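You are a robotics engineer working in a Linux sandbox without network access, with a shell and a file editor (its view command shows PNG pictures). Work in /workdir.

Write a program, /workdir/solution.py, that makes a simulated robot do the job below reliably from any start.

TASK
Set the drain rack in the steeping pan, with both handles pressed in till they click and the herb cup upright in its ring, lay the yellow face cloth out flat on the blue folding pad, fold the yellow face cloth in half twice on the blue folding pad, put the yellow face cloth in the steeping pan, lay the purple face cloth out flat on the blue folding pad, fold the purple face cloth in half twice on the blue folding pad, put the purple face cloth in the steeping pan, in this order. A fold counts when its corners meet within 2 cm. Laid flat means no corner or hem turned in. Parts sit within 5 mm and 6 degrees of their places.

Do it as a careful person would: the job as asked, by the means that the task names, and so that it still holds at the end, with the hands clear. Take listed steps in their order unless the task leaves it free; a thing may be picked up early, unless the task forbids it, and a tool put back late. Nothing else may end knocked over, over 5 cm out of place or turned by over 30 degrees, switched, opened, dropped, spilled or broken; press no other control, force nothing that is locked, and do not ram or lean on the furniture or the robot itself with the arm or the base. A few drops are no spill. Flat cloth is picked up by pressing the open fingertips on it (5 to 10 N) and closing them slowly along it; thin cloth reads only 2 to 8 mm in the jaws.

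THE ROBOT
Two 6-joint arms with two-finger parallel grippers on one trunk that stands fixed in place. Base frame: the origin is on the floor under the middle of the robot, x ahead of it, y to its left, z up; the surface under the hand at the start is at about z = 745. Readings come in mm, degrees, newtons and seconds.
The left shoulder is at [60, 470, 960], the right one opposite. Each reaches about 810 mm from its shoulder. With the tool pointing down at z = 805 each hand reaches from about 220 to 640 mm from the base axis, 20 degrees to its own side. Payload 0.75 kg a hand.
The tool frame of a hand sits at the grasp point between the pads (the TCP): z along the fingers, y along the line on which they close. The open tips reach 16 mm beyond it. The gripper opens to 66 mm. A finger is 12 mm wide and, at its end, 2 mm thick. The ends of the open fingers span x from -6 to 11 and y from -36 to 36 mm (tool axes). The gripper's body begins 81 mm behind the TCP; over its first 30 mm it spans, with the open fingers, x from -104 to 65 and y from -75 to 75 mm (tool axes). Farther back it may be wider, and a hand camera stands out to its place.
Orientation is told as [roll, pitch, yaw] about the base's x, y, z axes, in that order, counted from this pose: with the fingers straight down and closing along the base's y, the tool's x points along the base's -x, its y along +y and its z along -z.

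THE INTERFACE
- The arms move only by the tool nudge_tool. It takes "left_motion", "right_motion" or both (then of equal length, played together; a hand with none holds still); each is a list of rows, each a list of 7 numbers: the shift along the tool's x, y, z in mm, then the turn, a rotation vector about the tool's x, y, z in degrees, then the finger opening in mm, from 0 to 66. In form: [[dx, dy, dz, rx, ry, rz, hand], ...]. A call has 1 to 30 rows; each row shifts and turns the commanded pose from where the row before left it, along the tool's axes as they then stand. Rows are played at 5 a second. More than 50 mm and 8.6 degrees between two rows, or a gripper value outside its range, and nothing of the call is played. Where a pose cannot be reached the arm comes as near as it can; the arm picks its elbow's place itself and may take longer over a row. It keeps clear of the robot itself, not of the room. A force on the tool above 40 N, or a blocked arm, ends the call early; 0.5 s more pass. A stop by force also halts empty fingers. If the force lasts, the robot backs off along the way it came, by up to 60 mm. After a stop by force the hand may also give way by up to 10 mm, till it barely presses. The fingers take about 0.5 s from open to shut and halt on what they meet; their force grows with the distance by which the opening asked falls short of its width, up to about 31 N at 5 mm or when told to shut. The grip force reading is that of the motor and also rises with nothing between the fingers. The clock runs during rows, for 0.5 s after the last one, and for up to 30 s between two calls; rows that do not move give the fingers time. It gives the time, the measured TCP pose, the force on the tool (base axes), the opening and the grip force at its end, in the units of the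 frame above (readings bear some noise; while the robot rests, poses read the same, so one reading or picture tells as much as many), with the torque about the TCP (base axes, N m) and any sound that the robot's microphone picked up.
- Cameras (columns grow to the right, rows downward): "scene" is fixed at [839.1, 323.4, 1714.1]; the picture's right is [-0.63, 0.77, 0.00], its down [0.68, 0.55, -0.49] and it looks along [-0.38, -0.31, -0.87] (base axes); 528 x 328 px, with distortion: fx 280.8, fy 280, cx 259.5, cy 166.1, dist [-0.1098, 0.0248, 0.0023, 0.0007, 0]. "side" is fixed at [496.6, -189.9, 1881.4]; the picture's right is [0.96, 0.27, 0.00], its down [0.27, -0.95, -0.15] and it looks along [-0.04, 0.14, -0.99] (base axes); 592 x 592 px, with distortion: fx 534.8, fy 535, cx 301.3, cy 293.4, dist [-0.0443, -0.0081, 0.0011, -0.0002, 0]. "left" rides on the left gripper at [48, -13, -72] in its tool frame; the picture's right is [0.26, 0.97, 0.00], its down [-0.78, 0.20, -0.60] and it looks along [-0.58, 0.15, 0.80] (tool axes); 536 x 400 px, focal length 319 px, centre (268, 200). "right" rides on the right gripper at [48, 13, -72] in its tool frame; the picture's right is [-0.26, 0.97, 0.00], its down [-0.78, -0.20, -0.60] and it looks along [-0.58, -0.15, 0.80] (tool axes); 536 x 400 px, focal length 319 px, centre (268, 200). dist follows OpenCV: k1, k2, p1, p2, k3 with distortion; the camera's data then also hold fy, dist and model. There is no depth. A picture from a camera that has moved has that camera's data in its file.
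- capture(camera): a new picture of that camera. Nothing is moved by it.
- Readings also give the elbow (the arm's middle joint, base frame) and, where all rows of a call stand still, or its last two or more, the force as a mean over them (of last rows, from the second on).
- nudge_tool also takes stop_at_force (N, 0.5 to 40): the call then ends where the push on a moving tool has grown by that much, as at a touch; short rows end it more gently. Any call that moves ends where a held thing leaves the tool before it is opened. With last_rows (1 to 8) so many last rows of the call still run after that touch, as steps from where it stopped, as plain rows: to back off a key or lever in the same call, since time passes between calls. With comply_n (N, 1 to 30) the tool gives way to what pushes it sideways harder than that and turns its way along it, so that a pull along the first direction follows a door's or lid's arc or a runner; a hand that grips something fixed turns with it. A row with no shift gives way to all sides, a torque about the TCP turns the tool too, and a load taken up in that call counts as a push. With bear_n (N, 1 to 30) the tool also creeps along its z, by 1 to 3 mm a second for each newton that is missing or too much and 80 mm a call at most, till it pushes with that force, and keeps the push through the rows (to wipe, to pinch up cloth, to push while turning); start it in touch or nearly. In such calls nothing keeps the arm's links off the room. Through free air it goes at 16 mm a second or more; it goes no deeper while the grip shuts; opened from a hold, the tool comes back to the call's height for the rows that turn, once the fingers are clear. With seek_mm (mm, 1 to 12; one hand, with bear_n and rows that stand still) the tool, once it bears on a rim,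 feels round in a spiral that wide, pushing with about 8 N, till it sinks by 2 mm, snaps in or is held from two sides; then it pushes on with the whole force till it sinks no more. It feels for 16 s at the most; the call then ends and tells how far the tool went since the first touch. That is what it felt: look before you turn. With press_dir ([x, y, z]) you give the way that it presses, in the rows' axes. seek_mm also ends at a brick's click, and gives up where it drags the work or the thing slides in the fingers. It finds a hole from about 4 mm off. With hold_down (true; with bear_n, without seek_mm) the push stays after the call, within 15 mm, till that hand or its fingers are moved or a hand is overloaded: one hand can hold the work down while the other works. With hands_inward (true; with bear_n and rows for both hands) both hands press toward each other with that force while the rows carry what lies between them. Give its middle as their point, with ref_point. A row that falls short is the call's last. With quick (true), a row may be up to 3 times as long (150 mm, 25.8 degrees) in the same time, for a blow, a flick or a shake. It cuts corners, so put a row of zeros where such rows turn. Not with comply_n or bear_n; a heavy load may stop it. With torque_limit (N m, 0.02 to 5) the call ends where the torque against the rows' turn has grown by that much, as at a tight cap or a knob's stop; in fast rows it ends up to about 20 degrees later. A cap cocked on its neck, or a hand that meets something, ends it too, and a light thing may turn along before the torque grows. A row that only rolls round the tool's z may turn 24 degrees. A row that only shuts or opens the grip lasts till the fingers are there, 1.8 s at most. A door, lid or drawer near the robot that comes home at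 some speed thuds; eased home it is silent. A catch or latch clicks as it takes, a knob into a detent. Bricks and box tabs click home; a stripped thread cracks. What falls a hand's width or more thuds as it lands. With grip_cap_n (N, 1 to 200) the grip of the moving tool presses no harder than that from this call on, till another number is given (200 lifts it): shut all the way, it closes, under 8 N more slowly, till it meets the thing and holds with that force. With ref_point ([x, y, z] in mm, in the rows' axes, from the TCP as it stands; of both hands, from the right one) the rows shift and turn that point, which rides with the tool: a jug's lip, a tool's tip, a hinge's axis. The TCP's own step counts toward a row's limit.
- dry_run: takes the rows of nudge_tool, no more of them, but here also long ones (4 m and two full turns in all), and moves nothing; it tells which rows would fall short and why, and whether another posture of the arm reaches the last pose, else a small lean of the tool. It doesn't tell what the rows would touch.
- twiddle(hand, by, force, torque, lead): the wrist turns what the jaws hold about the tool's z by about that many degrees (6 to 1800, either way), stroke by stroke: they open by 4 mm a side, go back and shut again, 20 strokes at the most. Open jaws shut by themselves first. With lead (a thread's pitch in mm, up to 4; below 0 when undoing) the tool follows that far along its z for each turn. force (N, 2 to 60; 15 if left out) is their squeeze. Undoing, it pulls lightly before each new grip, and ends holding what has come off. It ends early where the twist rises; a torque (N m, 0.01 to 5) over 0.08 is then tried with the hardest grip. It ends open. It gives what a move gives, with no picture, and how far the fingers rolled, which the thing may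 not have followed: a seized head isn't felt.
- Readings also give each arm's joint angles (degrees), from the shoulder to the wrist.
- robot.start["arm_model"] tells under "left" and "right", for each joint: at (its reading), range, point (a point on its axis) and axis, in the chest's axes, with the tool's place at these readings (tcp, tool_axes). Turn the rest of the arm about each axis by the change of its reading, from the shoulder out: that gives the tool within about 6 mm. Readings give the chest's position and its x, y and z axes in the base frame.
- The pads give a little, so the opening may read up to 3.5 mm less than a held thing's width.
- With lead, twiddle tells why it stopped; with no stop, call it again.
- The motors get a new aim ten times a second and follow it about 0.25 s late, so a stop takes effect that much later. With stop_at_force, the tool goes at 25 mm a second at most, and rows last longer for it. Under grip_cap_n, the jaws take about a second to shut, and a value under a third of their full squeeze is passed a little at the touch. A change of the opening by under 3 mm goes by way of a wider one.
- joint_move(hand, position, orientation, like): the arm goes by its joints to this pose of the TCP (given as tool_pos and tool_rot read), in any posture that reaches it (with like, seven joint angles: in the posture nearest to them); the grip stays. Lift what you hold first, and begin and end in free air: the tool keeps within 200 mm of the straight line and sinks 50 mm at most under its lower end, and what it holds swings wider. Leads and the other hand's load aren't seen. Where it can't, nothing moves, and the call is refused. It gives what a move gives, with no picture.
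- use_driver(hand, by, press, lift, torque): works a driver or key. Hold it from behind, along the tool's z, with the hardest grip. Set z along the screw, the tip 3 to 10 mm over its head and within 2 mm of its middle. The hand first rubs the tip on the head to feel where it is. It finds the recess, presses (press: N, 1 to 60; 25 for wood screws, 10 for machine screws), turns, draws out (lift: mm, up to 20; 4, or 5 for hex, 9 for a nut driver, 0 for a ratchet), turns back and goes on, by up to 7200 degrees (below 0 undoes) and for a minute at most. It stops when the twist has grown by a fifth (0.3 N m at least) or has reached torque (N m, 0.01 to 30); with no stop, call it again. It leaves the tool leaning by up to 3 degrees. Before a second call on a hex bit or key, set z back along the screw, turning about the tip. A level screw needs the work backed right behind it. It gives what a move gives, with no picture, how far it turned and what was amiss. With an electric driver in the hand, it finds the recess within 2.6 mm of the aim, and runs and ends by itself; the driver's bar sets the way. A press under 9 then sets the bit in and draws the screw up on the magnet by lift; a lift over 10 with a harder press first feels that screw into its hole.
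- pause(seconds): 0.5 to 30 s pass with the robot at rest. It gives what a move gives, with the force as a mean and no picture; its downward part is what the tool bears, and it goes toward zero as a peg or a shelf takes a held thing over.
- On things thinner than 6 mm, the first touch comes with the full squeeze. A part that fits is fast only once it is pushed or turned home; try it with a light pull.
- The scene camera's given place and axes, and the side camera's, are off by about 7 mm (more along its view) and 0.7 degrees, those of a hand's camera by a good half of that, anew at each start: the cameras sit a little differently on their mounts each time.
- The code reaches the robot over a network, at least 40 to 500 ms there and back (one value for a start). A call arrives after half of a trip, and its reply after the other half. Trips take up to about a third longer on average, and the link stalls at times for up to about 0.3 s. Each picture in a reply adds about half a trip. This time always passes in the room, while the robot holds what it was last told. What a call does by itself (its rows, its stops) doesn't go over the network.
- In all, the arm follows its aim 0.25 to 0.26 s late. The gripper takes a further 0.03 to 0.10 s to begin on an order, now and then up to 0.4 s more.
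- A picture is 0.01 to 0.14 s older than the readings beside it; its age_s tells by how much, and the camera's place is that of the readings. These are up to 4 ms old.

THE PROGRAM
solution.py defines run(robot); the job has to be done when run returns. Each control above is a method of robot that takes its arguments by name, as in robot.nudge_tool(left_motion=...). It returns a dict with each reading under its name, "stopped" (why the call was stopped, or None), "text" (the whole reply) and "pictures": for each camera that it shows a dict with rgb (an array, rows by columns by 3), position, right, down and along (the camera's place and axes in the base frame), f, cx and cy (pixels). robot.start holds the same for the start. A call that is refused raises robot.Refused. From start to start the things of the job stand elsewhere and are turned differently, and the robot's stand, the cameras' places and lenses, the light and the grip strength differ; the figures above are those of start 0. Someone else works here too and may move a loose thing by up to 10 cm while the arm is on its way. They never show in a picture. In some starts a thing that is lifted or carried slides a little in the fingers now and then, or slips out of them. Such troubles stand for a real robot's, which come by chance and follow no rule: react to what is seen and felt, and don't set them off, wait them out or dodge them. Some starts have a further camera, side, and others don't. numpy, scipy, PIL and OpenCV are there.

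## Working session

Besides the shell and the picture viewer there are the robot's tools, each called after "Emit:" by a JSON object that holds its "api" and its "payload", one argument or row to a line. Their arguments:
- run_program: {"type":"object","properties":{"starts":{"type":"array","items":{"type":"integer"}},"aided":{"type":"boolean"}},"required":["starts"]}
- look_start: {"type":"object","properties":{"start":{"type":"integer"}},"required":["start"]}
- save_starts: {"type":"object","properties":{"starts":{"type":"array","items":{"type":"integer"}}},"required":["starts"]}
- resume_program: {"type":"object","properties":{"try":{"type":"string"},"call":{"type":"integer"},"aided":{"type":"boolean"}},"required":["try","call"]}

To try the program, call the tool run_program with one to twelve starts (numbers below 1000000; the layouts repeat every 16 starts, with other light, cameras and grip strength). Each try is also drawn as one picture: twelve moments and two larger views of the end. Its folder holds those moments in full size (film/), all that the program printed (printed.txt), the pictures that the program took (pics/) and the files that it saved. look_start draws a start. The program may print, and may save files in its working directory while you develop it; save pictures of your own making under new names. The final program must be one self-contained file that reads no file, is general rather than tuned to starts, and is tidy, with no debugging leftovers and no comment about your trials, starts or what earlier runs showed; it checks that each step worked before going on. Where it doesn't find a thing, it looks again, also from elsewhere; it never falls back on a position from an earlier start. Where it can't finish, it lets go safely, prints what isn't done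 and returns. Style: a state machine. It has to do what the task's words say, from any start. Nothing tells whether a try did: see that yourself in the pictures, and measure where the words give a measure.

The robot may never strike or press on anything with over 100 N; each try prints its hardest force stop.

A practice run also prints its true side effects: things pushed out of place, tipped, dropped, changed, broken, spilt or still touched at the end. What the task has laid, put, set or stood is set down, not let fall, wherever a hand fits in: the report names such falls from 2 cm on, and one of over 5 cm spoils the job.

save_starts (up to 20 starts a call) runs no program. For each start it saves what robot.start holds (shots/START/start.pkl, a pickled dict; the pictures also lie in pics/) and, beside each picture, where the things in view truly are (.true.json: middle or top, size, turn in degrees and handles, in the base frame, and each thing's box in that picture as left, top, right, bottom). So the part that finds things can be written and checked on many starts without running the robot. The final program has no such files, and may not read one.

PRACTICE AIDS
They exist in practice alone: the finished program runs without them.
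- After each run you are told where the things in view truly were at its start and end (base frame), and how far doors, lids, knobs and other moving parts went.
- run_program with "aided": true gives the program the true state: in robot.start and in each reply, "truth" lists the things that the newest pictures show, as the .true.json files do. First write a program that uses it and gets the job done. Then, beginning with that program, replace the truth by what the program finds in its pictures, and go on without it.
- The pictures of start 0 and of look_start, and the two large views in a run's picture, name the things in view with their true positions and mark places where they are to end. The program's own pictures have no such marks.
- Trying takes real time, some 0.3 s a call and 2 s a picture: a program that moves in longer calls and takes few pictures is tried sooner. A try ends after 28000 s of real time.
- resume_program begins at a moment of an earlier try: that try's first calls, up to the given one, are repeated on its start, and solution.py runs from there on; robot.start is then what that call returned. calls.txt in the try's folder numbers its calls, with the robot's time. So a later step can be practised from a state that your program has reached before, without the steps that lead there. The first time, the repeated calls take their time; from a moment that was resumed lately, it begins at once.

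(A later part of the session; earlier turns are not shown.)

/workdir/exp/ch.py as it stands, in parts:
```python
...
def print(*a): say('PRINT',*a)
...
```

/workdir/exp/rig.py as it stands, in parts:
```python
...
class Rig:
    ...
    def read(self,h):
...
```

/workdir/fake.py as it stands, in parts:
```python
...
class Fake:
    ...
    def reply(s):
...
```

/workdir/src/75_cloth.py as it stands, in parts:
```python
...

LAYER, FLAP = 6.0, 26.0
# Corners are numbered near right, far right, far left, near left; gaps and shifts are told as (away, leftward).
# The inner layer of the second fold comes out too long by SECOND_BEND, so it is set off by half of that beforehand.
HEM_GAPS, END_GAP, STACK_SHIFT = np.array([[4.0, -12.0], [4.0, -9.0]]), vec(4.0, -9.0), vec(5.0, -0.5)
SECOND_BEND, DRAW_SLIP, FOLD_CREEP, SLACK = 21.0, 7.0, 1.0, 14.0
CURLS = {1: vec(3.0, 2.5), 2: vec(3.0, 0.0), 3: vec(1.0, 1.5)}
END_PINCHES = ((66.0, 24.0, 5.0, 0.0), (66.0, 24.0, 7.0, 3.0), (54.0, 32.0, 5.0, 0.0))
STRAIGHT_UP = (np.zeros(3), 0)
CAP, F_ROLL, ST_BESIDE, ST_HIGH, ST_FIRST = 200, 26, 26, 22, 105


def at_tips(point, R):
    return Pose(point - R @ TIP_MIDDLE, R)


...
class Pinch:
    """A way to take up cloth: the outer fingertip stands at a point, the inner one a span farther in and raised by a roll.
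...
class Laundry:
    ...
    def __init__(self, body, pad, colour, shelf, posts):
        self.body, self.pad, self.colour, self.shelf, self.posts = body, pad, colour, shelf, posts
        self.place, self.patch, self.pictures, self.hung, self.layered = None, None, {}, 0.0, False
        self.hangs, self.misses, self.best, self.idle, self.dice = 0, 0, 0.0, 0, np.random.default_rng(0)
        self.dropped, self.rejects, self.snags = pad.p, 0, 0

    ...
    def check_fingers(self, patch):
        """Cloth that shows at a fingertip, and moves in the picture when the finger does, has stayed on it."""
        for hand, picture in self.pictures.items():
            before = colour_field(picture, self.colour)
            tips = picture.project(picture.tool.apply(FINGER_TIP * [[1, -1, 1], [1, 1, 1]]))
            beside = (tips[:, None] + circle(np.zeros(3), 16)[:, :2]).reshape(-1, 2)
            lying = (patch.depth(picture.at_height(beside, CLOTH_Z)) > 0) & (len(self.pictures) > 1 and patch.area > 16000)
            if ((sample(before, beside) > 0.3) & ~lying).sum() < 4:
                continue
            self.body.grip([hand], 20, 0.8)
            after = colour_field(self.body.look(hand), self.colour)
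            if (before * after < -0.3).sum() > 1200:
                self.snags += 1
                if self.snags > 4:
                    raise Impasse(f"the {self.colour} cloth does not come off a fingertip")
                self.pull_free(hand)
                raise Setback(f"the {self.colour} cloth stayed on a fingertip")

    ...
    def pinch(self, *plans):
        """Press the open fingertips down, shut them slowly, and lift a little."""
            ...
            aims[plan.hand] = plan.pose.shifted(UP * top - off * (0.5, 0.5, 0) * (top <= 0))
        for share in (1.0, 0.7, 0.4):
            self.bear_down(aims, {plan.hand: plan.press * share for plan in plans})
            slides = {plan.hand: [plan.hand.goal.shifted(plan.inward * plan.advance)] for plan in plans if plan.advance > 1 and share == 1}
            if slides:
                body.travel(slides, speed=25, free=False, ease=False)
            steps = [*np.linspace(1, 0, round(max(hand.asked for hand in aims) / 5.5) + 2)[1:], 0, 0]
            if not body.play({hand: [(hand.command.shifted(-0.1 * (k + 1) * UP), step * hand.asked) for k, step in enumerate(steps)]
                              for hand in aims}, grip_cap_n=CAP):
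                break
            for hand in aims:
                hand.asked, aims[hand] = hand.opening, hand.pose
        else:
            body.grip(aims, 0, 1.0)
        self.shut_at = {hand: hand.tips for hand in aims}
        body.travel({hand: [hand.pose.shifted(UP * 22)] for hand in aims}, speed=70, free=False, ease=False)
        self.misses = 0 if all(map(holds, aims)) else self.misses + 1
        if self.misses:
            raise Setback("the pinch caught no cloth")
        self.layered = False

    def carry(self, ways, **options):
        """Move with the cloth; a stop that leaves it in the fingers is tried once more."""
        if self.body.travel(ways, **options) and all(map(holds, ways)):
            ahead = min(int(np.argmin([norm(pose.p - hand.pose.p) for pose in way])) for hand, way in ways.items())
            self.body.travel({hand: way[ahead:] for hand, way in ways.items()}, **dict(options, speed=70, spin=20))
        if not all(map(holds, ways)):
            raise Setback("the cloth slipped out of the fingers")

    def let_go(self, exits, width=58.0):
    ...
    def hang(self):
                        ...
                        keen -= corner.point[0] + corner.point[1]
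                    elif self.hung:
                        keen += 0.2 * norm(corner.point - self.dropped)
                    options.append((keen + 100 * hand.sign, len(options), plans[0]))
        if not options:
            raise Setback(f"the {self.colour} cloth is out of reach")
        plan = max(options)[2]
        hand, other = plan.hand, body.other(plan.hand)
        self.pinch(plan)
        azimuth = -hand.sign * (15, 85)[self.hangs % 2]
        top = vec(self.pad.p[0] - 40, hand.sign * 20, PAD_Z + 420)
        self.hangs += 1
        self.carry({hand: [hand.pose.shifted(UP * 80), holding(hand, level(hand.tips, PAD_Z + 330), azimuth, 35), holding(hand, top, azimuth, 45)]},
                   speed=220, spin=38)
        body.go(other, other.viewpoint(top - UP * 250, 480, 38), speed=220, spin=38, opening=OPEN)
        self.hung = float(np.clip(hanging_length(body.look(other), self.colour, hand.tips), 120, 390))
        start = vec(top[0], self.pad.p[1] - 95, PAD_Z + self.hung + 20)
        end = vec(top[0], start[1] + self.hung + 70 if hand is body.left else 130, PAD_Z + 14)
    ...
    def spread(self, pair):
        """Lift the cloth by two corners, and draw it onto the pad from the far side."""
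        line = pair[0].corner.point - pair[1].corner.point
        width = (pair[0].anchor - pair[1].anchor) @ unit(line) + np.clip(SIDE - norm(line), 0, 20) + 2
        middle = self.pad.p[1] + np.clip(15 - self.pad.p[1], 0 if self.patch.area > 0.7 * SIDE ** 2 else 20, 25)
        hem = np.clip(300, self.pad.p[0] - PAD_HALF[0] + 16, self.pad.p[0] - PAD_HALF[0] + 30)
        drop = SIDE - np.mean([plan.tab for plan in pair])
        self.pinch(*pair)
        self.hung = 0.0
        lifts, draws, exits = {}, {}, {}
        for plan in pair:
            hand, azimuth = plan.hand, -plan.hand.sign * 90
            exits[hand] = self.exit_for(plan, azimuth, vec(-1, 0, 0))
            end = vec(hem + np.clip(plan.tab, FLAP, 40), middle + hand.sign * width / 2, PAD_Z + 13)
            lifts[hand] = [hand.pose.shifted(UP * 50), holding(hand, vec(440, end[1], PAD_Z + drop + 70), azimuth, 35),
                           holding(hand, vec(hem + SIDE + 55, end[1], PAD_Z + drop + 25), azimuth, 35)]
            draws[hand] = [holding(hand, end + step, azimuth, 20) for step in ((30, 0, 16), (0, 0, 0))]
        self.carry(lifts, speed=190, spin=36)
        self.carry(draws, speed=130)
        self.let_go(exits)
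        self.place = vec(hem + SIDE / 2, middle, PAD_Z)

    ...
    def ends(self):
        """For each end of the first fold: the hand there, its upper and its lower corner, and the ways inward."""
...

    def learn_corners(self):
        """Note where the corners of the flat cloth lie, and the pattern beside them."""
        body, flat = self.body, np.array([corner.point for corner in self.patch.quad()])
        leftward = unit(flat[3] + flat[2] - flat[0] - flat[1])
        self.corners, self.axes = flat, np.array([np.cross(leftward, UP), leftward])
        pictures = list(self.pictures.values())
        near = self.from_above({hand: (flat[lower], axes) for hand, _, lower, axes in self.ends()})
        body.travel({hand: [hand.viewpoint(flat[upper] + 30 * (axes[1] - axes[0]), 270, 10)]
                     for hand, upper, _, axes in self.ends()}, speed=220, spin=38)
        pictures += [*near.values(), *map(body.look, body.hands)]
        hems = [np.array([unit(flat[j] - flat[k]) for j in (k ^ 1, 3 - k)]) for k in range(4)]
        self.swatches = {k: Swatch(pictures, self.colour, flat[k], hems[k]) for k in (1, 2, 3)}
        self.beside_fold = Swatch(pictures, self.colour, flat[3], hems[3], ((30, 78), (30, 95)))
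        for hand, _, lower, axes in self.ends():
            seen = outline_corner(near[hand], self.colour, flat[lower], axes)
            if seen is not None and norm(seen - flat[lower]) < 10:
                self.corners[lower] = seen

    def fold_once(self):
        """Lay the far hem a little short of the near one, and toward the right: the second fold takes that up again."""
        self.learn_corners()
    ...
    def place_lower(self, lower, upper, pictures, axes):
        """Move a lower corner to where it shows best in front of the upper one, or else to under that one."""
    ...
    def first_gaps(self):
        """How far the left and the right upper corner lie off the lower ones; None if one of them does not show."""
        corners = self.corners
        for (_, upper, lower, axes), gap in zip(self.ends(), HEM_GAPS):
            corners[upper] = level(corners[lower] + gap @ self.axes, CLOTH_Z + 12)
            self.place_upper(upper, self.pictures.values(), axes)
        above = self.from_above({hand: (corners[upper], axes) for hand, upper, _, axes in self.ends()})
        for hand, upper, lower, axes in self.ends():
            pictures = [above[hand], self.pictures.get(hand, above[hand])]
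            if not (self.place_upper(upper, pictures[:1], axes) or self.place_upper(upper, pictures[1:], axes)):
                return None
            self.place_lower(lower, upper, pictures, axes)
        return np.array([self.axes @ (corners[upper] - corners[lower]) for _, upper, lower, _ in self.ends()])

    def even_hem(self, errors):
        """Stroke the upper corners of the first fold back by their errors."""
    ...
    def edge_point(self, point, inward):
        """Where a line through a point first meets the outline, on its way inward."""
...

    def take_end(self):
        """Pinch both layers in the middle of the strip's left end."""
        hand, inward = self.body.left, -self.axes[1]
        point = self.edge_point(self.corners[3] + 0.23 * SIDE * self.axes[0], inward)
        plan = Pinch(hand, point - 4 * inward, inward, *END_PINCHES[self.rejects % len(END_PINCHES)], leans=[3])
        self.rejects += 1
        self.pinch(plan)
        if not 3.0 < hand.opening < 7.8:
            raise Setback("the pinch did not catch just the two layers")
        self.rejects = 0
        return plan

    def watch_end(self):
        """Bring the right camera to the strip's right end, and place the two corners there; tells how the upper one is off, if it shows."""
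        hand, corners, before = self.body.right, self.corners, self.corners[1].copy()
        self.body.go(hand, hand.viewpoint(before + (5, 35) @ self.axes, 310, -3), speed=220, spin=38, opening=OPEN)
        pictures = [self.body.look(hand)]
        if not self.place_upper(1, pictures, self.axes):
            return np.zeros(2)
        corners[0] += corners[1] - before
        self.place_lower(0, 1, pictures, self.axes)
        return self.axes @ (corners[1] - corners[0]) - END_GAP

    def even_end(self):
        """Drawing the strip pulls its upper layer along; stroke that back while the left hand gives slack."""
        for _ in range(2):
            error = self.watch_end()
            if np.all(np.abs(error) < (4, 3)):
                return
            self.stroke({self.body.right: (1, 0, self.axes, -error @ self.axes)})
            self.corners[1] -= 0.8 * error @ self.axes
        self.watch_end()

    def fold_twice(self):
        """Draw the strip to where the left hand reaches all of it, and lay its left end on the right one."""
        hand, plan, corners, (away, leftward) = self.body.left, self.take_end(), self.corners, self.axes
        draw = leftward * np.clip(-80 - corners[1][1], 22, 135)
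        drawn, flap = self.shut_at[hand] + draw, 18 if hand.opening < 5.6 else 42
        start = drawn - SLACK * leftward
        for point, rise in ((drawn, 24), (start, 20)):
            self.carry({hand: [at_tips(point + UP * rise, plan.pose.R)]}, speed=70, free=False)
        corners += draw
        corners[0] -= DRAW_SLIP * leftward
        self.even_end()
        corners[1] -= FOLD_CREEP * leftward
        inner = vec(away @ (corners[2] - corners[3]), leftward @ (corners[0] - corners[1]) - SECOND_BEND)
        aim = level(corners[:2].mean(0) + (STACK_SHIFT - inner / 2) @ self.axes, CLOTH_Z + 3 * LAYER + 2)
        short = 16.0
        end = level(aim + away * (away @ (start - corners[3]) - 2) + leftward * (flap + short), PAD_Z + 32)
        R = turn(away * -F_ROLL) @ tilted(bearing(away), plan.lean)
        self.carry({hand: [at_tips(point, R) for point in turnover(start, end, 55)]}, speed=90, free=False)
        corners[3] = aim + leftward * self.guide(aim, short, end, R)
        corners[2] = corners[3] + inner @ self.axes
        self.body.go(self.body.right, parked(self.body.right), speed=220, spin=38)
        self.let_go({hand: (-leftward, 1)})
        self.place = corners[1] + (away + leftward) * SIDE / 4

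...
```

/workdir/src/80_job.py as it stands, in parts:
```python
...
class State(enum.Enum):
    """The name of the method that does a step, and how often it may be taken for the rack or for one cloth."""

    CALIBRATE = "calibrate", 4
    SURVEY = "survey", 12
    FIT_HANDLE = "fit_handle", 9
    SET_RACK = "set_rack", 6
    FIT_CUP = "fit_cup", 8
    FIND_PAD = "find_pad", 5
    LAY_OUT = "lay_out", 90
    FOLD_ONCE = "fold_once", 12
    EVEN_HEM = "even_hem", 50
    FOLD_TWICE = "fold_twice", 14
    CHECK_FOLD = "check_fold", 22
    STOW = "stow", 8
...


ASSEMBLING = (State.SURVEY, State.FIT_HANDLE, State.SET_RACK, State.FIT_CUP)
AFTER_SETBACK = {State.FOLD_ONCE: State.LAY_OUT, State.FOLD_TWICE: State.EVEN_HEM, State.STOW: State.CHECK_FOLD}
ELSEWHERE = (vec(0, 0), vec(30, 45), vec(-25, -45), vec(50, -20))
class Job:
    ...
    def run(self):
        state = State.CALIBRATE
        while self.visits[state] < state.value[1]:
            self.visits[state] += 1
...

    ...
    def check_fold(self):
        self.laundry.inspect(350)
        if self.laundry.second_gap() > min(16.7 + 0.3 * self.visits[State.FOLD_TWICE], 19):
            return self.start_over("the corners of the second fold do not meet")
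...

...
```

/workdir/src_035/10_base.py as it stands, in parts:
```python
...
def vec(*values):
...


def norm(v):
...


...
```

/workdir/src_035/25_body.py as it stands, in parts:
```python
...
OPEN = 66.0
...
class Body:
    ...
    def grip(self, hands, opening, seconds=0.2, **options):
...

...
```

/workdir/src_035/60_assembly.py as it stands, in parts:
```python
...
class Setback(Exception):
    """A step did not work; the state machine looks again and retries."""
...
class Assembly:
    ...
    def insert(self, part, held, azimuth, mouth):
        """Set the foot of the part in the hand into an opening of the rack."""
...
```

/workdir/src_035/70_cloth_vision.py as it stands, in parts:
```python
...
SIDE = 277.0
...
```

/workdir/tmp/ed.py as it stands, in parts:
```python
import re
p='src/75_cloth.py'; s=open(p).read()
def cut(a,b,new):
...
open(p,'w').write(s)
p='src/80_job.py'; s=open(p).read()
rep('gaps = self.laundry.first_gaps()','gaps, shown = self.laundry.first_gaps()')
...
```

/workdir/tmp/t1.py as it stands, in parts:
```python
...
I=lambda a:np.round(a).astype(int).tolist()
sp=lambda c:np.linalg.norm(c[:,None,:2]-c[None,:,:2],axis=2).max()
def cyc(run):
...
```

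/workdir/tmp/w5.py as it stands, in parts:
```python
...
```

```bash
cd /workdir; cat > tmp/b7.py <<'E'
import sys; sys.path.insert(0,'tmp')
from t1 import *
import collections
np.set_printoptions(precision=1,suppress=True,linewidth=200)
D=collections.defaultdict(list)
for r in cyc('036'):
    E=r.get('ev',[])
    for kind in('flat','hem','mid','stack'):
        X=[e for e in E if e['kind']==kind and e['true'] is not None]
        if not X: continue
        e=X[-1] if kind!='stack' else X[0]; A=e['axes']; t,s=e['true']@A.T,e['est']@A.T
        if kind=='stack' and not np.isfinite(e['r']): continue
        if kind=='hem' and not any(x['kind']=='mid' for x in E): continue
        d=s-t
        D[kind].append(np.r_[d[1]-d[0],d[2]-d[3],d[3]-d[0],d[2]-d[0]])
        if kind=='stack': print(r['start'],r['colour'][0],'j%.1f'%r['fold_twice_Pl']['jaw'],I(d),'w%.0f e%.0f'%(sp(t),e['r']))
for k,v in D.items(): v=np.array(v); print(k,len(v),'med a,b,c,Tm',np.median(v,0),'sd',1.48*np.median(abs(v-np.median(v,0)),0))
E
timeout 100 ./py tmp/b7.py | sed 's/, /,/g'; timeout 60 ./py tmp/w5.py 036 | cut -c1-200 | sed 's/, /,/g'
```

```text
132 y j4.3 [[1,0],[0,-4],[-5,9],[2,0]] w21 e19
132 y j6.8 [[0,1],[0,4],[-4,3],[-1,2]] w21 e18
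132 y j5.4 [[-1,2],[-1,2],[-1,4],[-2,1]] w36 e33
133 y j4.5 [[-7,11],[-2,2],[-10,4],[-2,2]] w27 e26
133 y j6.4 [[-2,2],[-4,-5],[-10,7],[-1,0]] w24 e19
133 y j4.1 [[0,0],[-3,-1],[7,0],[1,-2]] w23 e24
135 y j6.4 [[-1,-1],[-3,0],[8,-3],[-1,-1]] w15 e16
135 p j4.6 [[3,-21],[3,-3],[-6,0],[-2,1]] w33 e14
136 y j5.3 [[-2,1],[3,2],[-6,5],[-1,3]] w21 e18
136 y j3.9 [[-1,1],[2,0],[2,3],[1,1]] w22 e22
136 y j5.9 [[-1,2],[0,2],[-1,3],[0,-2]] w15 e13
136 p j5.0 [[0,1],[-4,1],[4,7],[0,2]] w19 e17
136 p j4.3 [[-5,11],[-2,3],[-3,2],[-4,3]] w18 e20
138 y j6.6 [[1,1],[0,0],[2,1],[2,1]] w15 e16
138 p j6.4 [[-1,0],[-2,1],[5,-3],[1,0]] w21 e25
138 p j4.4 [[0,-2],[-7,-10],[0,10],[1,-2]] w21 e20
138 p j4.0 [[1,-1],[-2,1],[17,2],[1,0]] w21 e23
139 y j5.4 [[1,1],[2,-1],[6,6],[1,1]] w14 e15
139 p j4.6 [[-1,2],[-5,-7],[-6,11],[-3,4]] w26 e23
139 p j4.5 [[-1,-3],[-1,-20],[-1,18],[-2,-2]] w34 e32
139 p j4.6 [[0,1],[2,1],[-2,1],[1,0]] w17 e16
140 y j6.8 [[0,-3],[0,0],[-4,2],[0,-2]] w16 e15
140 p j4.0 [[-1,-2],[-2,-3],[-1,0],[0,-3]] w18 e15
141 y j4.1 [[0,-1],[-1,-2],[0,9],[-1,0]] w21 e17
141 y j6.8 [[-1,1],[-2,2],[-2,2],[1,2]] w17 e15
141 p j6.8 [[-1,-1],[-2,4],[-4,-6],[-1,-1]] w14 e12
142 y j3.8 [[0,-2],[3,0],[0,-3],[-1,-4]] w21 e20
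142 y j4.3 [[-2,9],[3,0],[15,-3],[-1,-6]] w25 e20
142 y j4.2 [[-1,-2],[-3,-7],[6,-2],[-1,-4]] w17 e22
142 y j4.0 [[-2,0],[-7,-5],[-1,-1],[-3,-4]] w18 e19
143 y j4.8 [[-4,2],[-2,1],[-4,2],[-2,5]] w21 e21
143 y j4.2 [[-2,-2],[-7,0],[-1,6],[-4,1]] w22 e18
143 y j6.0 [[-4,3],[-5,3],[2,4],[1,2]] w13 e15
143 p j4.2 [[1,-2],[-6,0],[1,0],[-2,-1]] w22 e20
flat 44 med a,b,c,Tm [1.4 2.  0.1 1.1 1.2 4.  0.9 4.1] sd [3.2 3.5 2.9 3.5 2.8 1.5 4.  6.1]
hem 37 med a,b,c,Tm [-0.8  1.4  0.9  2.1 -1.  -1.  -0.6  1.1] sd [2.1 2.7 3.5 1.7 3.3 1.4 3.4 2.6]
mid 37 med a,b,c,Tm [-0.6  0.7  4.7  0.4 -8.6 14.2 -3.9 13.8] sd [3.3 2.9 7.1 3.9 4.4 7.1 3.2 8. ]
stack 34 med a,b,c,Tm [-0.6 -0.4  0.8  2.4  0.3 -0.1  0.3  1.5] sd [2.6 3.4 5.4 3.4 1.6 1.9 5.7 4. ]
135y (33,22,130) adv2 jaw11.6 y[-36,-49,-44,-39] w15->11 ok1 d[[-6,2],[0,-1],[-6,-1]] z[2,9,14,27]
135p (33,22,130) adv5 jaw13.6 y[-20,-41,-50,-37] w33->34 ok1 d[[-9,0],[-7,-4],[-7,-6]] z[26,27,25,40]
136y (33,29,105) adv3 jaw11.3 y[-38,-49,-49,-35] w15->21 ok1 d[[8,-4],[6,-6],[-2,-3]] z[2,3,11,15]
138y (33,29,130) adv2 jaw12.7 y[-36,-46,-49,-39] w15->16 ok1 d[[-5,-2],[-3,-3],[-6,1]] z[2,5,14,15]
139y (23,22,130) adv3 jaw11.2 y[-28,-39,-40,-27] w14->16 ok1 d[[-5,4],[-2,-3],[-7,-1]] z[2,8,11,20]
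140y (33,29,130) adv3 jaw9.9 y[-40,-53,-49,-37] w16->19 ok1 d[[-4,2],[-5,0],[-13,2]] z[2,7,15,27]
140p (33,22,105) adv1 jaw8.6 y[-37,-43,-50,-32] w18->20 ok1 d[[-1,-2],[-6,-7],[-7,-6]] z[26,31,33,42]
141y (23,29,105) adv2 jaw10.3 y[-27,-37,-42,-30] w17->21 ok1 d[[-7,3],[2,-4],[2,-3]] z[3,8,14,21]
141p (33,29,105) adv1 jaw10.1 y[-31,-44,-37,-31] w14->19 ok1 d[[4,-3],[3,-8],[2,-8]] z[27,26,33,46]
143y (23,22,105) adv3 jaw12.8 y[-32,-44,-41,-31] w13->15 ok1 d[[-13,2],[-12,-2],[-15,1]] z[4,14,20,24]
```

```bash
cd /workdir; cat > tmp/b8.py <<'E'
import sys; sys.path.insert(0,'tmp')
from t1 import *
import collections
D=collections.defaultdict(list); N=collections.defaultdict(list)
for run in('034','035','036'):
  for r in cyc(run):
    H=[e for e in r.get('ev',[]) if e['kind']=='hem' and e['true'] is not None]
    if not H: continue
    A=H[0]['axes']; N[run,r['v']['cap']].append(len(H))
    for h,u in(('l',2),('r',1)):
        if 'fold_once_E'+h in r:
            E=r['fold_once_E'+h]; D[r['v']['cap'],h].append((E['jaw'],A[0]@(E['tips']-H[0]['true'][u]),A[1]@(E['tips']-H[0]['true'][u])))
for k in sorted(D):
    v=np.array(D[k]); print(k,' '.join(f"{lo}-{hi}: n{m.sum()} {np.median(v[m,1]):.0f}±{v[m,1].std():.0f} y{np.median(v[m,2]):.0f}±{v[m,2].std():.0f} |" for lo,hi in((0,2.6),(2.6,3.2),(3.2,3.8),(3.8,4.5),(4.5,9)) for m in[(v[:,0]>=lo)&(v[:,0]<hi)] if m.any()))
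for k in N: print(k,np.mean(N[k]).round(1),len(N[k]))
E
timeout 100 ./py tmp/b8.py; cat src/10_base.py src/25_body.py
```

```text
(12, 'l') 0-2.6: n4 16±9 y-13±0 | 2.6-3.2: n12 24±14 y-12±6 | 3.2-3.8: n9 30±18 y-10±4 | 3.8-4.5: n18 29±9 y-11±5 | 4.5-9: n1 33±0 y-21±0 |
(12, 'r') 0-2.6: n6 5±1 y12±3 | 2.6-3.2: n13 12±8 y12±5 | 3.2-3.8: n3 29±1 y19±6 | 3.8-4.5: n20 27±6 y16±5 | 4.5-9: n2 24±1 y13±1 |
(200, 'l') 0-2.6: n27 21±7 y-11±5 | 2.6-3.2: n16 23±16 y-10±7 | 3.2-3.8: n34 28±15 y-15±4 | 3.8-4.5: n17 29±16 y-15±4 | 4.5-9: n4 29±10 y-11±2 |
(200, 'r') 0-2.6: n31 11±8 y14±4 | 2.6-3.2: n22 20±12 y15±6 | 3.2-3.8: n25 23±14 y17±4 | 3.8-4.5: n17 22±14 y14±5 | 4.5-9: n3 23±5 y15±1 |
('034', 200) 5.3 22
('034', 12) 6.3 15
('035', 200) 2.3 33
('035', 12) 2.8 29
('036', 200) 2.4 43
import collections
import enum
import itertools
import math
import re

import cv2
import numpy as np
from scipy import ndimage
from scipy.optimize import least_squares
from scipy.spatial.transform import Rotation

UP = np.array([0.0, 0.0, 1.0])
FINGERS_DOWN = np.diag([-1.0, 1.0, -1.0])


# ---------------------------------------------------------------- geometry

def vec(*values):
    return np.array(values, float)


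def norm(v):
    return float(np.linalg.norm(v))


def unit(v):
    v = np.asarray(v, float)
    return v / max(norm(v), 1e-9)


def level(point, z):
    return vec(point[0], point[1], z)


def heading(degrees):
    return vec(math.cos(math.radians(degrees)), math.sin(math.radians(degrees)), 0.0)


def bearing(v):
    return math.degrees(math.atan2(v[1], v[0]))


def wrap(degrees, period=360.0):
    return (degrees + period / 2) % period - period / 2


def turn(rotvec_degrees):
    return cv2.Rodrigues(np.radians(np.asarray(rotvec_degrees, float)))[0]


def rotvec(matrix):
    return Rotation.from_matrix(matrix).as_rotvec(degrees=True)


class Pose:
    """A rigid placement: position p in mm, and axes in the columns of R."""

    def __init__(self, p, R):
        self.p = np.array(p, float)
        self.R = np.array(R, float)

    def __matmul__(self, other):
        return Pose(self.p + self.R @ other.p, self.R @ other.R)

    def inverse(self):
        return Pose(-self.R.T @ self.p, self.R.T)

    def apply(self, points):
        return np.asarray(points, float) @ self.R.T + self.p

    def shifted(self, shift):
        return Pose(self.p + shift, self.R)

    def toward(self, other, share):
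        return Pose(self.p + share * (other.p - self.p), turn(share * rotvec(other.R @ self.R.T)) @ self.R)


WORLD = Pose(np.zeros(3), np.eye(3))


def tilted(azimuth, lean):
    """Tool axes with the fingers leant from straight down toward an azimuth, closing level across it."""
    return turn(UP * azimuth) @ turn([0, -lean, 0]) @ FINGERS_DOWN


def angle_about(axis, a, b):
    return math.degrees(math.atan2(np.cross(a, b) @ axis, a @ b))


class Picture:
    """An image with its lens and the pose of its camera (x right, y down, z along)."""

    def __init__(self, data):
        self.rgb = np.ascontiguousarray(data["rgb"], np.uint8)
        axes = np.column_stack([data["right"], data["down"], data["along"]])
        self.pose = Pose(data["position"], Rotation.from_matrix(axes).as_matrix())
        self.K = np.array([[data["f"], 0, data["cx"] - 0.5], [0, data.get("fy", data["f"]), data["cy"] - 0.5], [0, 0, 1]])
        self.dist = np.array(data.get("dist", np.zeros(5)), float)

    def project(self, points, pose=None):
        pose = pose or self.pose
        q = (np.asarray(points, float) - pose.p) @ pose.R
        xy = q[..., :2] / np.maximum(q[..., 2:], 1.0)
        if self.dist.any():
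            k1, k2, p1, p2, k3 = self.dist
            x, y = xy[..., 0], xy[..., 1]
            r2 = np.minimum(x * x + y * y, 2.0)
            gain = 1 + r2 * (k1 + r2 * (k2 + r2 * k3))
            xy = np.stack([x * gain + 2 * p1 * x * y + p2 * (r2 + 2 * x * x),
                           y * gain + p1 * (r2 + 2 * y * y) + 2 * p2 * x * y], -1)
        return xy * np.diag(self.K)[:2] + self.K[:2, 2]

    def rays(self, pixels):
        pixels = np.asarray(pixels, float)
        xy = cv2.undistortPoints(pixels.reshape(-1, 1, 2), self.K, self.dist).reshape(pixels.shape)
        return np.concatenate([xy, np.ones(pixels.shape[:-1] + (1,))], -1) @ self.pose.R.T

    def at_height(self, pixels, z):
        rays = self.rays(pixels)
        return self.pose.p + rays * ((z - self.pose.p[2]) / np.minimum(rays[..., 2], -1e-3))[..., None]


# ---------------------------------------------------------------- moving

OPEN = 66.0
FINGER_TIP = vec(7.7, 33.4, 17.0)
TIP_MIDDLE = vec(3.5, 0.0, 16.5)
FRICTION = vec(0.18, 1.15, 0.62, 0.2, 0.33, 0.28)
LONGEST = 582.0


class Hand:
    """One arm: what it reads, what it was told, and where it truly is."""

    def __init__(self, side, start):
        self.side = side
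        self.sign = 1 if side == "left" else -1
        self.shoulder = vec(*start["arm_model"][side]["point"][1]) + start["chest position"]
        self.errors = np.zeros(len(ERROR_SPREAD))
        self.friction = FRICTION.copy()
        self.droop = vec(0, -0.25, -0.1, 0, 0.05, 0)
        self.way, self.posture = np.zeros(6), list(start[side + "_joint angles"])
        self.take(start)
        self.command = self.reading
        self.mount = self.reading.inverse() @ Picture(start["pictures"][side]).pose
        self.asked = min(self.opening, OPEN)
        self.goal = self.pose

    def take(self, reply):
        angles = Rotation.from_euler("xyz", reply[self.side + "_tool_rot"], degrees=True)
        self.reading = Pose(reply[self.side + "_tool_pos"], angles.as_matrix() @ FINGERS_DOWN)
        self.opening = float(reply[self.side + "_opening"])
        self.force = vec(*reply.get(self.side + "_mean force", reply[self.side + "_ft_force"]))

    @property
    def pose(self):
        return true_tool(self.shoulder, self.reading, self.errors)

    def reading_for(self, pose):
        reading = pose
        for _ in range(4):
            found = true_tool(self.shoulder, reading, self.errors)
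            reading = Pose(reading.p + pose.p - found.p, pose.R @ found.R.T @ reading.R)
        return reading

    def stretch(self, pose):
        """How far the wrist would be from the shoulder."""
        return norm(pose.p - HAND_LENGTH * pose.R[:, 2] - self.shoulder)

    def margin(self, pose):
        """How far a pose lies inside what the arm does with ease, in mm or degrees; below zero it lies outside."""
        points, axes = arm_frames(self.shoulder, pose)
        bend = angle_about(axes[4], axes[3], axes[5])
        return min(LONGEST - self.stretch(pose), norm((points[3] - self.shoulder)[:2]) - 150, bend - 20, 118 - bend,
                   120 - abs(angle_about(axes[3], axes[1], axes[4])), 160 - abs(angle_about(axes[5], axes[4], pose.R[:, 1])))

    def balls(self, pose=None):
        """Rows of centre and radius that together enclose the arm."""
        pose = pose or self.pose
        shoulder, _, elbow, wrist = arm_frames(self.shoulder, pose)[0][:4]
        links = np.vstack([np.linspace(shoulder, elbow, 8), np.linspace(elbow, wrist, 8), np.linspace(wrist, pose.p, 7)[:4]])
        half = self.opening / 2
        gripper = np.array([(2, side * (half + flare), z, radius) for side in (-1, 1)
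                            for flare, z, radius in ((1, 11, 9), (7, 0, 12), (12, -15, 17), (17, -35, 24), (10, -65, 36))]
                           + [(48, 0, -72, 36), (-70, 0, -96, 42), (0, 45, -96, 42), (0, -45, -96, 42)])
        return np.vstack([np.column_stack([links, np.full(len(links), 52.0)]),
                          np.column_stack([pose.apply(gripper[:, :3]), gripper[:, 3]])])

    @property
    def tips(self):
        return self.pose.apply(TIP_MIDDLE)

    def within_reach(self, pose):
        """The pose, drawn level toward the shoulder as far as the arm is too short for it."""
        wrist = pose.p - HAND_LENGTH * pose.R[:, 2] - self.shoulder
        excess = norm(wrist[:2]) - math.sqrt(max((LONGEST + 3) ** 2 - wrist[2] ** 2, 0))
        return pose.shifted(-max(excess, 0) * unit(wrist * (1, 1, 0)))

    def between(self, a, b, count):
        """Poses from one to another; the tool swings about the upright the way that its wrist can go."""
        facings = [bearing(np.cross(pose.R[:, 1], UP)) for pose in (a, b)]
        outward = [bearing(pose.p - self.shoulder) for pose in (a, b)]
        swing = wrap(facings[1] - outward[1]) - wrap(facings[0] - outward[0]) + wrap(outward[1] - outward[0])
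        unswung = Pose(b.p, turn(-UP * swing) @ b.R)
        poses = [(a.toward(unswung, share), share) for share in np.linspace(0, 1, count + 1)[1:]]
        return [Pose(pose.p, turn(UP * swing * share) @ pose.R) for pose, share in poses]

    def row_to(self, command, opening):
        step = self.command.inverse() @ command
        shift, spin = step.p, rotvec(step.R)
        shift, spin = shift * min(1, 49.5 / max(norm(shift), 1)), spin * min(1, 8.5 / max(norm(spin), 1))
        self.command = self.command @ Pose(shift, turn(spin))
        self.asked = float(np.clip(opening, 0, OPEN))
        return [*map(float, shift), *map(float, spin), self.asked]

    def commands(self, poses, ease):
        """Commands that lead each joint by its friction, and at last let it rest where it is wanted."""
        result, before = [], self.reading
        for pose in poses:
            wanted = self.reading_for(pose)
            steps = joint_steps(self.shoulder, before, wanted)
            if np.abs(steps).max() > 0.02 or not result:
                self.way = np.clip(steps / 0.08, -1, 1)
            result.append(swung(self.shoulder, wanted, self.droop + self.friction * self.way))
            before = wanted
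        self.goal = poses[-1]
        return result + ([result[-1], swung(self.shoulder, before, self.droop)] if ease else [])

    def learn(self):
        """After a free move, correct each joint's lead by what it fell short."""
        short = np.clip(joint_steps(self.shoulder, self.reading, self.reading_for(self.goal)), -1, 1)
        self.droop = np.clip(self.droop + 0.4 * short, -2.5, 2.5)
        self.friction = np.clip(self.friction + 0.3 * short * self.way, 0.3 * FRICTION, 2 * FRICTION)

    def aim(self, point, lean, toward=0.0, twist=0.0):
        """Tool axes at a point: leant away from the shoulder, that lean swung by toward, the tool turned by twist."""
        outward = bearing(point - self.shoulder)
        return turn(heading(outward + toward + 90) * -lean) @ turn(UP * (outward + twist)) @ FINGERS_DOWN

    def viewpoint(self, point, distance, lean=0.0, toward=0.0, twist=0.0):
        """A pose from which the camera sees a point between the fingertips, leant more if the arm is too short."""
        sight = unit(TIP_MIDDLE - self.mount.p)
        while True:
            R = self.aim(point, lean, toward, twist)
            pose = Pose(point - R @ (self.mount.p + sight * distance), R)
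            if self.stretch(pose) < LONGEST - 10 or lean > 60:
                return pose
            lean, toward = lean + 2, toward * 0.95


class Body:
    """Both arms and the cameras."""

    def __init__(self, robot):
        self.robot = robot
        self.left, self.right = Hand("left", robot.start), Hand("right", robot.start)
        self.hands = (self.left, self.right)
        self.fixed = [name for name in ("scene", "side") if name in robot.start["pictures"]]
        self.heard, self.adrift = "", False

    def gap(self, poses):
        """The room left between the arms when they take these poses."""
        a, b = (hand.balls(poses.get(hand)) for hand in self.hands)
        return float((np.linalg.norm(a[:, None, :3] - b[:, :3], axis=2) - a[:, 3:] - b[:, 3]).min())

    def other(self, hand):
        return self.right if hand is self.left else self.left

    def play(self, steps, **options):
        """Take each hand named through steps of a command and an opening; tells why they were stopped, if they were."""
        while any(steps.values()):
            told = {hand: [(hand.row_to(*step), hand.command) for step in part[:30]] for hand, part in steps.items()}
            reply = self.robot.nudge_tool(**{hand.side + "_motion": [row for row, _ in part] for hand, part in told.items()}, **options)
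            self.heard += reply["text"]
            for hand in self.hands:
                hand.take(reply)
            short = dict(re.findall(r"(\w+) hand out of reach[^:]*: row (\d+)", reply["text"]))
            self.adrift |= bool(short or reply["stopped"])
            if reply["stopped"]:
                for hand in steps:
                    hand.command, hand.goal = hand.reading, hand.pose
                return reply["stopped"]
            played = max(map(int, short.values()), default=30)
            for hand in steps:
                row, hand.command = told[hand][:played][-1]
                hand.asked = row[-1]
                if hand.side in short:
                    hand.command = swung(hand.shoulder, hand.reading, hand.droop + 0.5 * hand.friction * hand.way)
            steps = {hand: part[played:] for hand, part in steps.items()}
        return None

    def travel(self, ways, speed=170.0, spin=30.0, opening=None, ease=True, free=True, **options):
        """Lead each hand through its poses; the hands keep in step."""
        starts = {hand: hand.pose for hand in ways}
        tracks = {hand: [] for hand in ways}
        for leg in range(max(map(len, ways.values()))):
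            ends = {hand: way[min(leg, len(way) - 1)] for hand, way in ways.items()}
            seconds = 0.2
            for hand in ways:
                first = hand.between(starts[hand], ends[hand], 4)[0]
                seconds = max(seconds, 4 * norm(first.p - starts[hand].p) / speed,
                              4 * norm(rotvec(first.R @ starts[hand].R.T)) / spin)
            for hand in ways:
                tracks[hand] += map(hand.within_reach, hand.between(starts[hand], ends[hand], math.ceil(5 * seconds)))
            starts = ends
        stopped = self.play({hand: [(command, hand.asked if opening is None else opening) for command in hand.commands(track, ease)]
                             for hand, track in tracks.items()}, **options)
        if ease and free and not stopped:
            for hand in ways:
                hand.learn()
        return stopped

    def go(self, hand, *poses, **options):
        return self.travel({hand: poses}, **options)

    def settle(self, goals, within=1.0, tries=3):
        """Repeat the last bit of a free move until the hands are where they should be."""
        for _ in range(tries):
            off = {hand: [pose] for hand, pose in goals.items() if norm((hand.pose.p - pose.p) * (1, 1, 0.3)) > within}
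            if not off:
                break
            self.travel(off)

    def reset(self, hand, pose):
        """Go to a pose in free air by the joints, which also tells the command exactly."""
        command = hand.reading_for(pose)
        angles = Rotation.from_matrix(command.R @ FINGERS_DOWN).as_euler("xyz", degrees=True)
        reply = self.robot.joint_move(hand=hand.side, position=command.p.tolist(), orientation=angles.tolist(), like=hand.posture)
        for each in self.hands:
            each.take(reply)
        hand.command, hand.goal = (hand.reading, hand.pose) if reply["stopped"] else (command, pose)

    def gather(self):
        """Park both hands. This also sets their commands right, which are known only roughly after a stop."""
        self.travel({hand: [hand.pose.shifted(UP * max(900 - hand.pose.p[2], 0)), parked(hand)] for hand in self.hands},
                    speed=210, spin=37, opening=OPEN)
        self.adrift = False
        for hand in self.hands:
            self.reset(hand, parked(hand))

    def grip(self, hands, opening, seconds=0.2, **options):
        count = max(1, round(5 * seconds))
        return self.play({hand: [(hand.command, width) for width in np.linspace(hand.asked, opening, count + 1)[1:]]
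                          for hand in hands}, **options)

    def look(self, source):
        """A new picture from a hand or a fixed camera, placed in the true frame."""
        if isinstance(source, str):
            picture = Picture(self.robot.capture(camera=source)["pictures"][source])
            picture.tool = None
        else:
            picture = Picture(self.robot.capture(camera=source.side)["pictures"][source.side])
            source.reading = picture.reading = picture.pose @ source.mount.inverse()
            picture.tool, picture.opening = source.pose, source.opening
            picture.pose = picture.tool @ true_mount(source.mount, source.errors)
        picture.balls = np.vstack([hand.balls() for hand in self.hands if hand is not source])
        return picture
```

```bash
cd /workdir; cp -r src src_036; cat > tmp/ed3.py <<'E'
import re
p='src/75_cloth.py'; s=open(p).read()
def rep(a,b):
    global s
    assert s.count(a)==1,(s.count(a),a); s=s.replace(a,b)
rep(s[s.index('LAYER, FLAP = '):s.index('\n\ndef at_tips')],'''LAYER, FLAP = 6.0, 26.0
GENTLE_GRIP, FIRM_GRIP = 12, 20
# Corners are numbered near right, far right, far left, near left; gaps and shifts are told as (away, leftward).
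# The inner layer of the second fold comes out too long, so it is set off by about half of that beforehand.
HEM_GAPS, END_GAP, STACK_SHIFT = np.array([[3.5, -12.0], [3.5, -11.0]]), vec(4.0, -6.0), vec(3.5, 0.0)
DRAW_SLIP, FOLD_CREEP, SLACK = 6.0, 1.0, 14.0
CURLS = {1: vec(3.0, 2.5), 2: vec(3.0, 0.0), 3: vec(1.0, 1.5)}
# What the jaws read on the two hems of a strip's end, on both layers doubled, and on more than that.
HEMS_ONLY, DOUBLED, BUNCHED = 3.2, 5.1, 8.2
STRAIGHT_UP = (np.zeros(3), 0)
''')
rep('grip_cap_n=CAP','grip_cap_n=GENTLE_GRIP')
rep('''        self.layered = False

    def carry''','''        self.layered = False

    def take_corners(self, *plans):
        """Pinch at corners; a bunch of cloth needs a firmer grip than a hem."""
        self.pinch(*plans)
        bunched = [plan.hand for plan in plans if plan.hand.opening > BUNCHED]
        if bunched:
            self.body.grip(bunched, 0, 0.8, grip_cap_n=FIRM_GRIP)

    def carry''')
rep('''        self.pinch(plan)
        azimuth = -hand.sign''','''        self.take_corners(plan)
        azimuth = -hand.sign''')
rep('self.pinch(*pair)','self.take_corners(*pair)')
rep('self.dropped, self.rejects, self.snags = pad.p, 0, 0','self.dropped, self.rejects, self.snags, self.bite = pad.p, 0, 0, 3.0')
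rep('if self.snags > 4:','if self.snags > 2:')
rep(s[s.index('    def take_end'):s.index('    def watch_end')],'''    def take_end(self):
        """Pinch both layers in the middle of the strip's left end. Taken doubled, they keep their offset; by the hems alone, less of it."""
        hand, inward = self.body.left, -self.axes[1]
        point = self.edge_point(self.corners[3] + 0.23 * SIDE * self.axes[0], inward)
        plan = Pinch(hand, point - 4 * inward, inward, OPEN, 24.0, 5 + min(0.7 * self.bite, 2.5), self.bite, leans=[3])
        self.pinch(plan)
        if not (DOUBLED if self.rejects < 3 else HEMS_ONLY) < hand.opening < BUNCHED:
            self.rejects += 1
            self.bite = float(np.clip(self.bite + (2 if hand.opening < BUNCHED else -3), 0, 7))
            raise Setback("the pinch did not take the two layers well")
        self.rejects = 0
        return plan

''')
rep('np.abs(error) < (4, 3)','np.abs(error) < 5')
rep('drawn, flap = self.shut_at[hand] + draw, 18 if hand.opening < 5.6 else 42','drawn, (flap, overhang) = self.shut_at[hand] + draw, (42, 12) if hand.opening > DOUBLED else (18, 17)')
rep('leftward @ (corners[0] - corners[1]) - SECOND_BEND)','-overhang)')
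rep('-F_ROLL','-26'); rep('ST_BESIDE','28'); rep('ST_HIGH','22'); rep('ST_FIRST','130')
rep('''        corners = self.corners
        for (_, upper, lower, axes), gap in zip(self.ends(), HEM_GAPS):''','''        corners, before, leftward = self.corners, self.corners.copy(), self.axes[1]
        for (_, upper, lower, axes), gap in zip(self.ends(), HEM_GAPS):''')
rep('''            self.place_lower(lower, upper, pictures, axes)
        return np.array(''','''            self.place_lower(lower, upper, pictures, axes)
        if norm(corners[3] - corners[0]) > self.hem_length + 5:
            corners[::3] += np.outer((before - corners)[::3] @ leftward, leftward)
        return np.array(''')
rep('''                self.corners[lower] = seen

''','''                self.corners[lower] = seen
        self.hem_length = norm(self.corners[3] - self.corners[0])

''')
open(p,'w').write(s)
p='src/80_job.py'; s=open(p).read()
rep('FOLD_TWICE = "fold_twice", 14','FOLD_TWICE = "fold_twice", 30')
rep('EVEN_HEM = "even_hem", 50','EVEN_HEM = "even_hem", 70')
rep('self.visits[State.FOLD_TWICE], 19','self.visits[State.CHECK_FOLD], 19')
rep('while self.visits[state] < state.value[1]:','while self.visits[state] < state.value[1] and (self.body.clock < PATIENCE or state in FINISHING):')
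rep('AFTER_SETBACK = ','FINISHING = (State.CHECK_FOLD, State.STOW, State.CHECK_CLOTH, State.CHECK_RACK)\nPATIENCE = 2700\nAFTER_SETBACK = ')
open(p,'w').write(s)
p='src/25_body.py'; s=open(p).read()
rep('self.heard, self.adrift = "", False','self.heard, self.adrift, self.clock = "", False, 0.0')
rep('''            self.heard += reply["text"]
''','''            self.heard, self.clock = self.heard + reply["text"], reply["clock"]
''')
open(p,'w').write(s)
E
./py tmp/ed3.py; cat > tmp/b9.py <<'E'
import sys; sys.path.insert(0,'tmp')
from t1 import *
v=[]
for run in('034','035','036'):
  for r in cyc(run):
    E=r.get('ev',[]); F=[e for e in E if e['kind']=='flat']; H=[e for e in E if e['kind']=='hem' and e['true'] is not None and e['r'] is not None]
    if not F: continue
    L=np.linalg.norm(F[0]['est'][3]-F[0]['est'][0])
    for e in H: v.append((np.linalg.norm(e['est'][3]-e['est'][0])-L,np.linalg.norm(e['est'][3]-e['est'][0])-np.linalg.norm(e['true'][3]-e['true'][0])))
v=np.array(v); print(len(v)); print(I(v[v[:,0]>3])); print(np.percentile(v[:,1],[1,5,25,50,75,95,99]).round(1))
E
timeout 100 ./py tmp/b9.py| sed 's/, /,/g'; awk 'length>140{print FILENAME": "FNR" "length}' src/*.py | wc -l;  awk 'length>150{print FILENAME": "FNR" "length}' src/*.py
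```

```text
431
[[3,-4],[3,-2],[4,-5],[3,1],[4,16],[13,25],[12,24],[13,24]]
[-18.5  -7.9  -3.2  -1.3   0.2   4.1  10.4]
13
src/75_cloth.py: 183 159
```

```bash
cd /workdir; timeout 60 ./py tmp/w5.py 035 | cut -c1-150 | sed 's/, /,/g' | awk '{print ($1+0)%2, $0}' | sort | head -40; cat exp/hook.py | head -70
```

```text
0 120y (13,6,20,13,10) adv7 jaw10.8 y[-23,-27,-35,-17] w21->21 ok0 d[[-6,-1],[-7,-7],[-1,-5]] z[2,9,11,13]
0 120y (13,6,8,13,10) adv8 jaw8.2 y[-16,-22,-32,-15] w20->24 ok0 d[[-6,-3],[-12,-4],[-15,-5]] z[3,6,3,13]
0 120y (13,6,8,21,10) adv6 jaw11.3 y[-32,-34,-51,-28] w26->31 ok1 d[[7,-7],[0,-8],[2,-2]] z[2,6,7,13]
0 122y (13,0,20,13,10) adv1 jaw8.3 y[-23,-28,-39,-20] w21->23 ok0 d[[-13,3],[-14,0],[-13,2]] z[12,20,24,16]
0 122y (13,0,20,21,0) adv0 jaw11.1 y[-16,-20,-30,-10] w20->22 ok0 d[[-9,-7],[-17,-5],[-22,-8]] z[6,9,7,25]
0 122y (13,6,20,13,10) adv4 jaw10.6 y[-18,-22,-28,-12] w18->29 ok0 d[[-19,-10],[-18,-19],[-19,-23]] z[2,21,24,37]
0 124p (13,6,8,21,10) adv5 jaw9.7 y[-19,-24,-29,-12] w18->21 ok0 d[[-7,-2],[-2,-10],[-3,-20]] z[22,29,26,44]
0 124y (28,6,20,21,10) adv6 jaw11.4 y[-35,-41,-50,-36] w16->20 ok1 d[[-3,-4],[2,0],[-9,-6]] z[2,8,13,13]
0 126p (28,6,8,13,10) adv6 jaw10.9 y[-46,-46,-52,-35] w18->22 ok1 d[[-3,-10],[-2,-14],[-6,-12]] z[26,31,33,41]
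0 126y (13,0,8,13,10) adv3 jaw12.9 y[-29,-35,-25,-15] w22->27 ok1 d[[-4,-3],[-4,-6],[-7,1]] z[3,6,18,14]
0 130y (13,6,20,21,0) adv6 jaw12.6 y[-26,-25,-39,-19] w21->27 ok1 d[[0,-2],[-3,0],[-6,5]] z[5,11,14,15]
1 121p (28,0,8,13,0) adv0 jaw9.5 y[-33,-38,-52,-39] w21->24 ok1 d[[-6,-1],[-3,-3],[-4,-6]] z[39,42,46,53]
1 121p (28,6,20,13,10) adv4 jaw16.6 y[-32,-44,-39,-36] w16->17 ok0 d[[-15,-5],[-9,-4],[-10,-7]] z[34,55,60,64]
1 121y (28,0,20,21,10) adv0 jaw14.2 y[-31,-45,-48,-43] w20->26 ok1 d[[-1,2],[-3,-8],[-6,-5]] z[10,2,17,28]
1 125p (13,0,20,21,10) adv1 jaw10.4 y[-20,-27,-31,-17] w19->19 ok1 d[[-3,-2],[-1,-5],[1,-10]] z[35,29,24,37]
1 125y (13,6,8,13,10) adv5 jaw12.2 y[-18,-27,-28,-20] w13->26 ok1 d[[-3,-9],[-4,-15],[-5,-15]] z[2,9,15,20]
1 127y (28,0,20,13,0) adv0 jaw11.2 y[-51,-58,-47,-36] w26->40 ok1 d[[1,-30],[6,-34],[5,-39]] z[17,15,33,45]
1 129p (28,0,20,13,10) adv0 jaw11.5 y[-41,-51,-48,-28] w25->29 ok1 d[[-2,-17],[0,-21],[2,-20]] z[15,30,35,45]
1 129y (28,0,8,13,10) adv0 jaw11.3 y[-37,-39,-49,-27] w22->28 ok1 d[[9,-5],[13,-8],[14,-9]] z[4,9,12,23]
1 131p (13,6,8,13,0) adv4 jaw12.0 y[-23,-35,-27,-15] w24->30 ok1 d[[-10,-14],[-8,-24],[-3,-37]] z[32,35,40,64]
1 131y (13,0,8,21,10) adv0 jaw16.9 y[-19,-29,-26,-17] w17->24 ok1 d[[1,-7],[5,-15],[7,-10]] z[2,4,11,21]

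import pickle, time, json, os, sys
_LOG=open('dev.log','w',buffering=1)
def say(*a):
    _LOG.write(' '.join(str(np.round(x,1).tolist() if isinstance(x,(np.ndarray,float,np.floating)) else x) for x in a)+'\n')
class Spy:
    def __init__(self,robot):
        self._r=robot; self.start=robot.start; self.Refused=robot.Refused; self.n=0; self.last=robot.start; self.t0=time.time()
    def __getattr__(self,name):
        def f(**kw):
            r=getattr(self._r,name)(**kw); self.n+=1
            if 'clock' in r: self.last=r
            self.truth=r.get('truth',getattr(self,'truth',None))
            extra=[l for l in r['text'].split('\n') if l!=r.get('stopped') and not l.startswith(('left_','right_','chest','clock','right joints','left joints','taken','stops so far'))]
            if extra or r.get('stopped'): say('   #',self.n,name,r.get('clock'),r.get('stopped'),extra)
            return r
        return f
_look=Body.look; _np=[0]
def _look2(self,source,tag=''):
    p=_look(self,source); _np[0]+=1; p.n=self.robot.n
    os.makedirs('P',exist_ok=True)
    d=dict(rgb=cv2.imencode('.png',p.rgb)[1],p=p.pose.p,R=p.pose.R,K=p.K,dist=p.dist,cam=source if isinstance(source,str) else source.side,tag=tag or getattr(self,'tag',''),truth=self.robot.truth,balls=p.balls,
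           hands={h.side:dict(p=h.pose.p,R=h.pose.R,rp=h.reading.p,rR=h.reading.R,opening=h.opening,errors=h.errors,mp=h.mount.p,mR=h.mount.R) for h in self.hands},clock=self.robot.last['clock'],real=time.time()-self.robot.t0)
    pickle.dump(d,open('P/%04d.pkl'%self.robot.n,'wb'))
    return p
Body.look=_look2
def things(b,name): return [t for t in (b.robot.truth or b.robot.start['truth']) if t['name']==name]
def show(b,h,tag=''):
    say(f'[{b.robot.n}] t={b.robot.last["clock"]} real={time.time()-b.robot.t0:.0f}',tag,h.side,'pos',h.pose.p,'err',h.pose.p-h.goal.p,'F',h.force,'open',h.opening,'ff',b.robot.last[h.side+'_finger_force'])
def full_calib(b):
    for h in b.hands: b.reset(h,parked(h))
    rack=Pose(rough_pad(b.look('scene')),np.eye(3)); S=[]
    for h in (b.right,b.left):
        s,rack=gather_sights(b,h,rack); S+=s; b.go(h,parked(h),speed=200,spin=36)
    t=time.time(); ok=calibrate(b.hands,S); rack=S[-1][1].pose@S[-1][2]; say('calib',ok,len(S),time.time()-t,rack.p,rotvec(rack.R))
    rel=np.array([[ring_relief(p,p.pose@r),ring_relief(p,p.pose@r@HALF_TURN)] for _,p,r in S]); say((rel*100).round().T)
    for h in b.hands: say(h.errors)
    b.sights=S
    return rack if np.nanmedian(rel[:,0])>np.nanmedian(rel[:,1]) else rack@HALF_TURN
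def cloth(b,k):
    return sorted(things(b,'face cloth'),key=lambda t:t['centre'][0])[k]
def tip_pose(point,R): return Pose(point-R@TIP_MIDDLE,R)
def brief(b,names=('drain rack','lifting handle','herb cup','steeping pan')):
    say('   T',' | '.join(f"{t['name'][:6]} {[int(x) for x in t['centre']]} y{t['yaw']:.0f} t{t['tilt']}" for t in (b.robot.truth or []) if t['name'] in names))
def traced(cls,*names):
    for n in names:
        def mk(f,n):
            def g(self,*a,**k):
                b=getattr(self,'body',self); old=getattr(b,'tag',''); b.tag=n; say(f'> {n} [{b.robot.n}] t={b.robot.last["clock"]} real={time.time()-b.robot.t0:.0f}')
                try: return f(self,*a,**k)
                except Setback as e: say('SETBACK',n,e); raise
                finally: b.tag=old
            return g
        setattr(cls,n,mk(getattr(cls,n),n))
def logged(name,fmt=lambda r:r):
    f=globals()[name]
    def g(*a,**k):
        r=f(*a,**k); x=fmt(r); say('   ',name,*(x if isinstance(x,tuple) else (x,))); return r
    globals()[name]=g
def assemble(b,rack):
    A=Assembly(b,rack)
    for _,p,r in b.sights: A.see_rack(p)
    fresh=False; bad=0
    for k in range(10):
        try:
            if not fresh: A.survey(); fresh=True; say(*A.knobs,A.cup,A.pan.p)
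            if not any(A.seated): A.fit_handle()
            elif not A.in_pan: A.set_rack(); say('rack',A.rack.p,rotvec(A.rack.R),'pan',A.pan.p,rotvec(A.pan.R))
            elif not all(A.seated): A.fit_handle()
            else: A.fit_cup(); break
```

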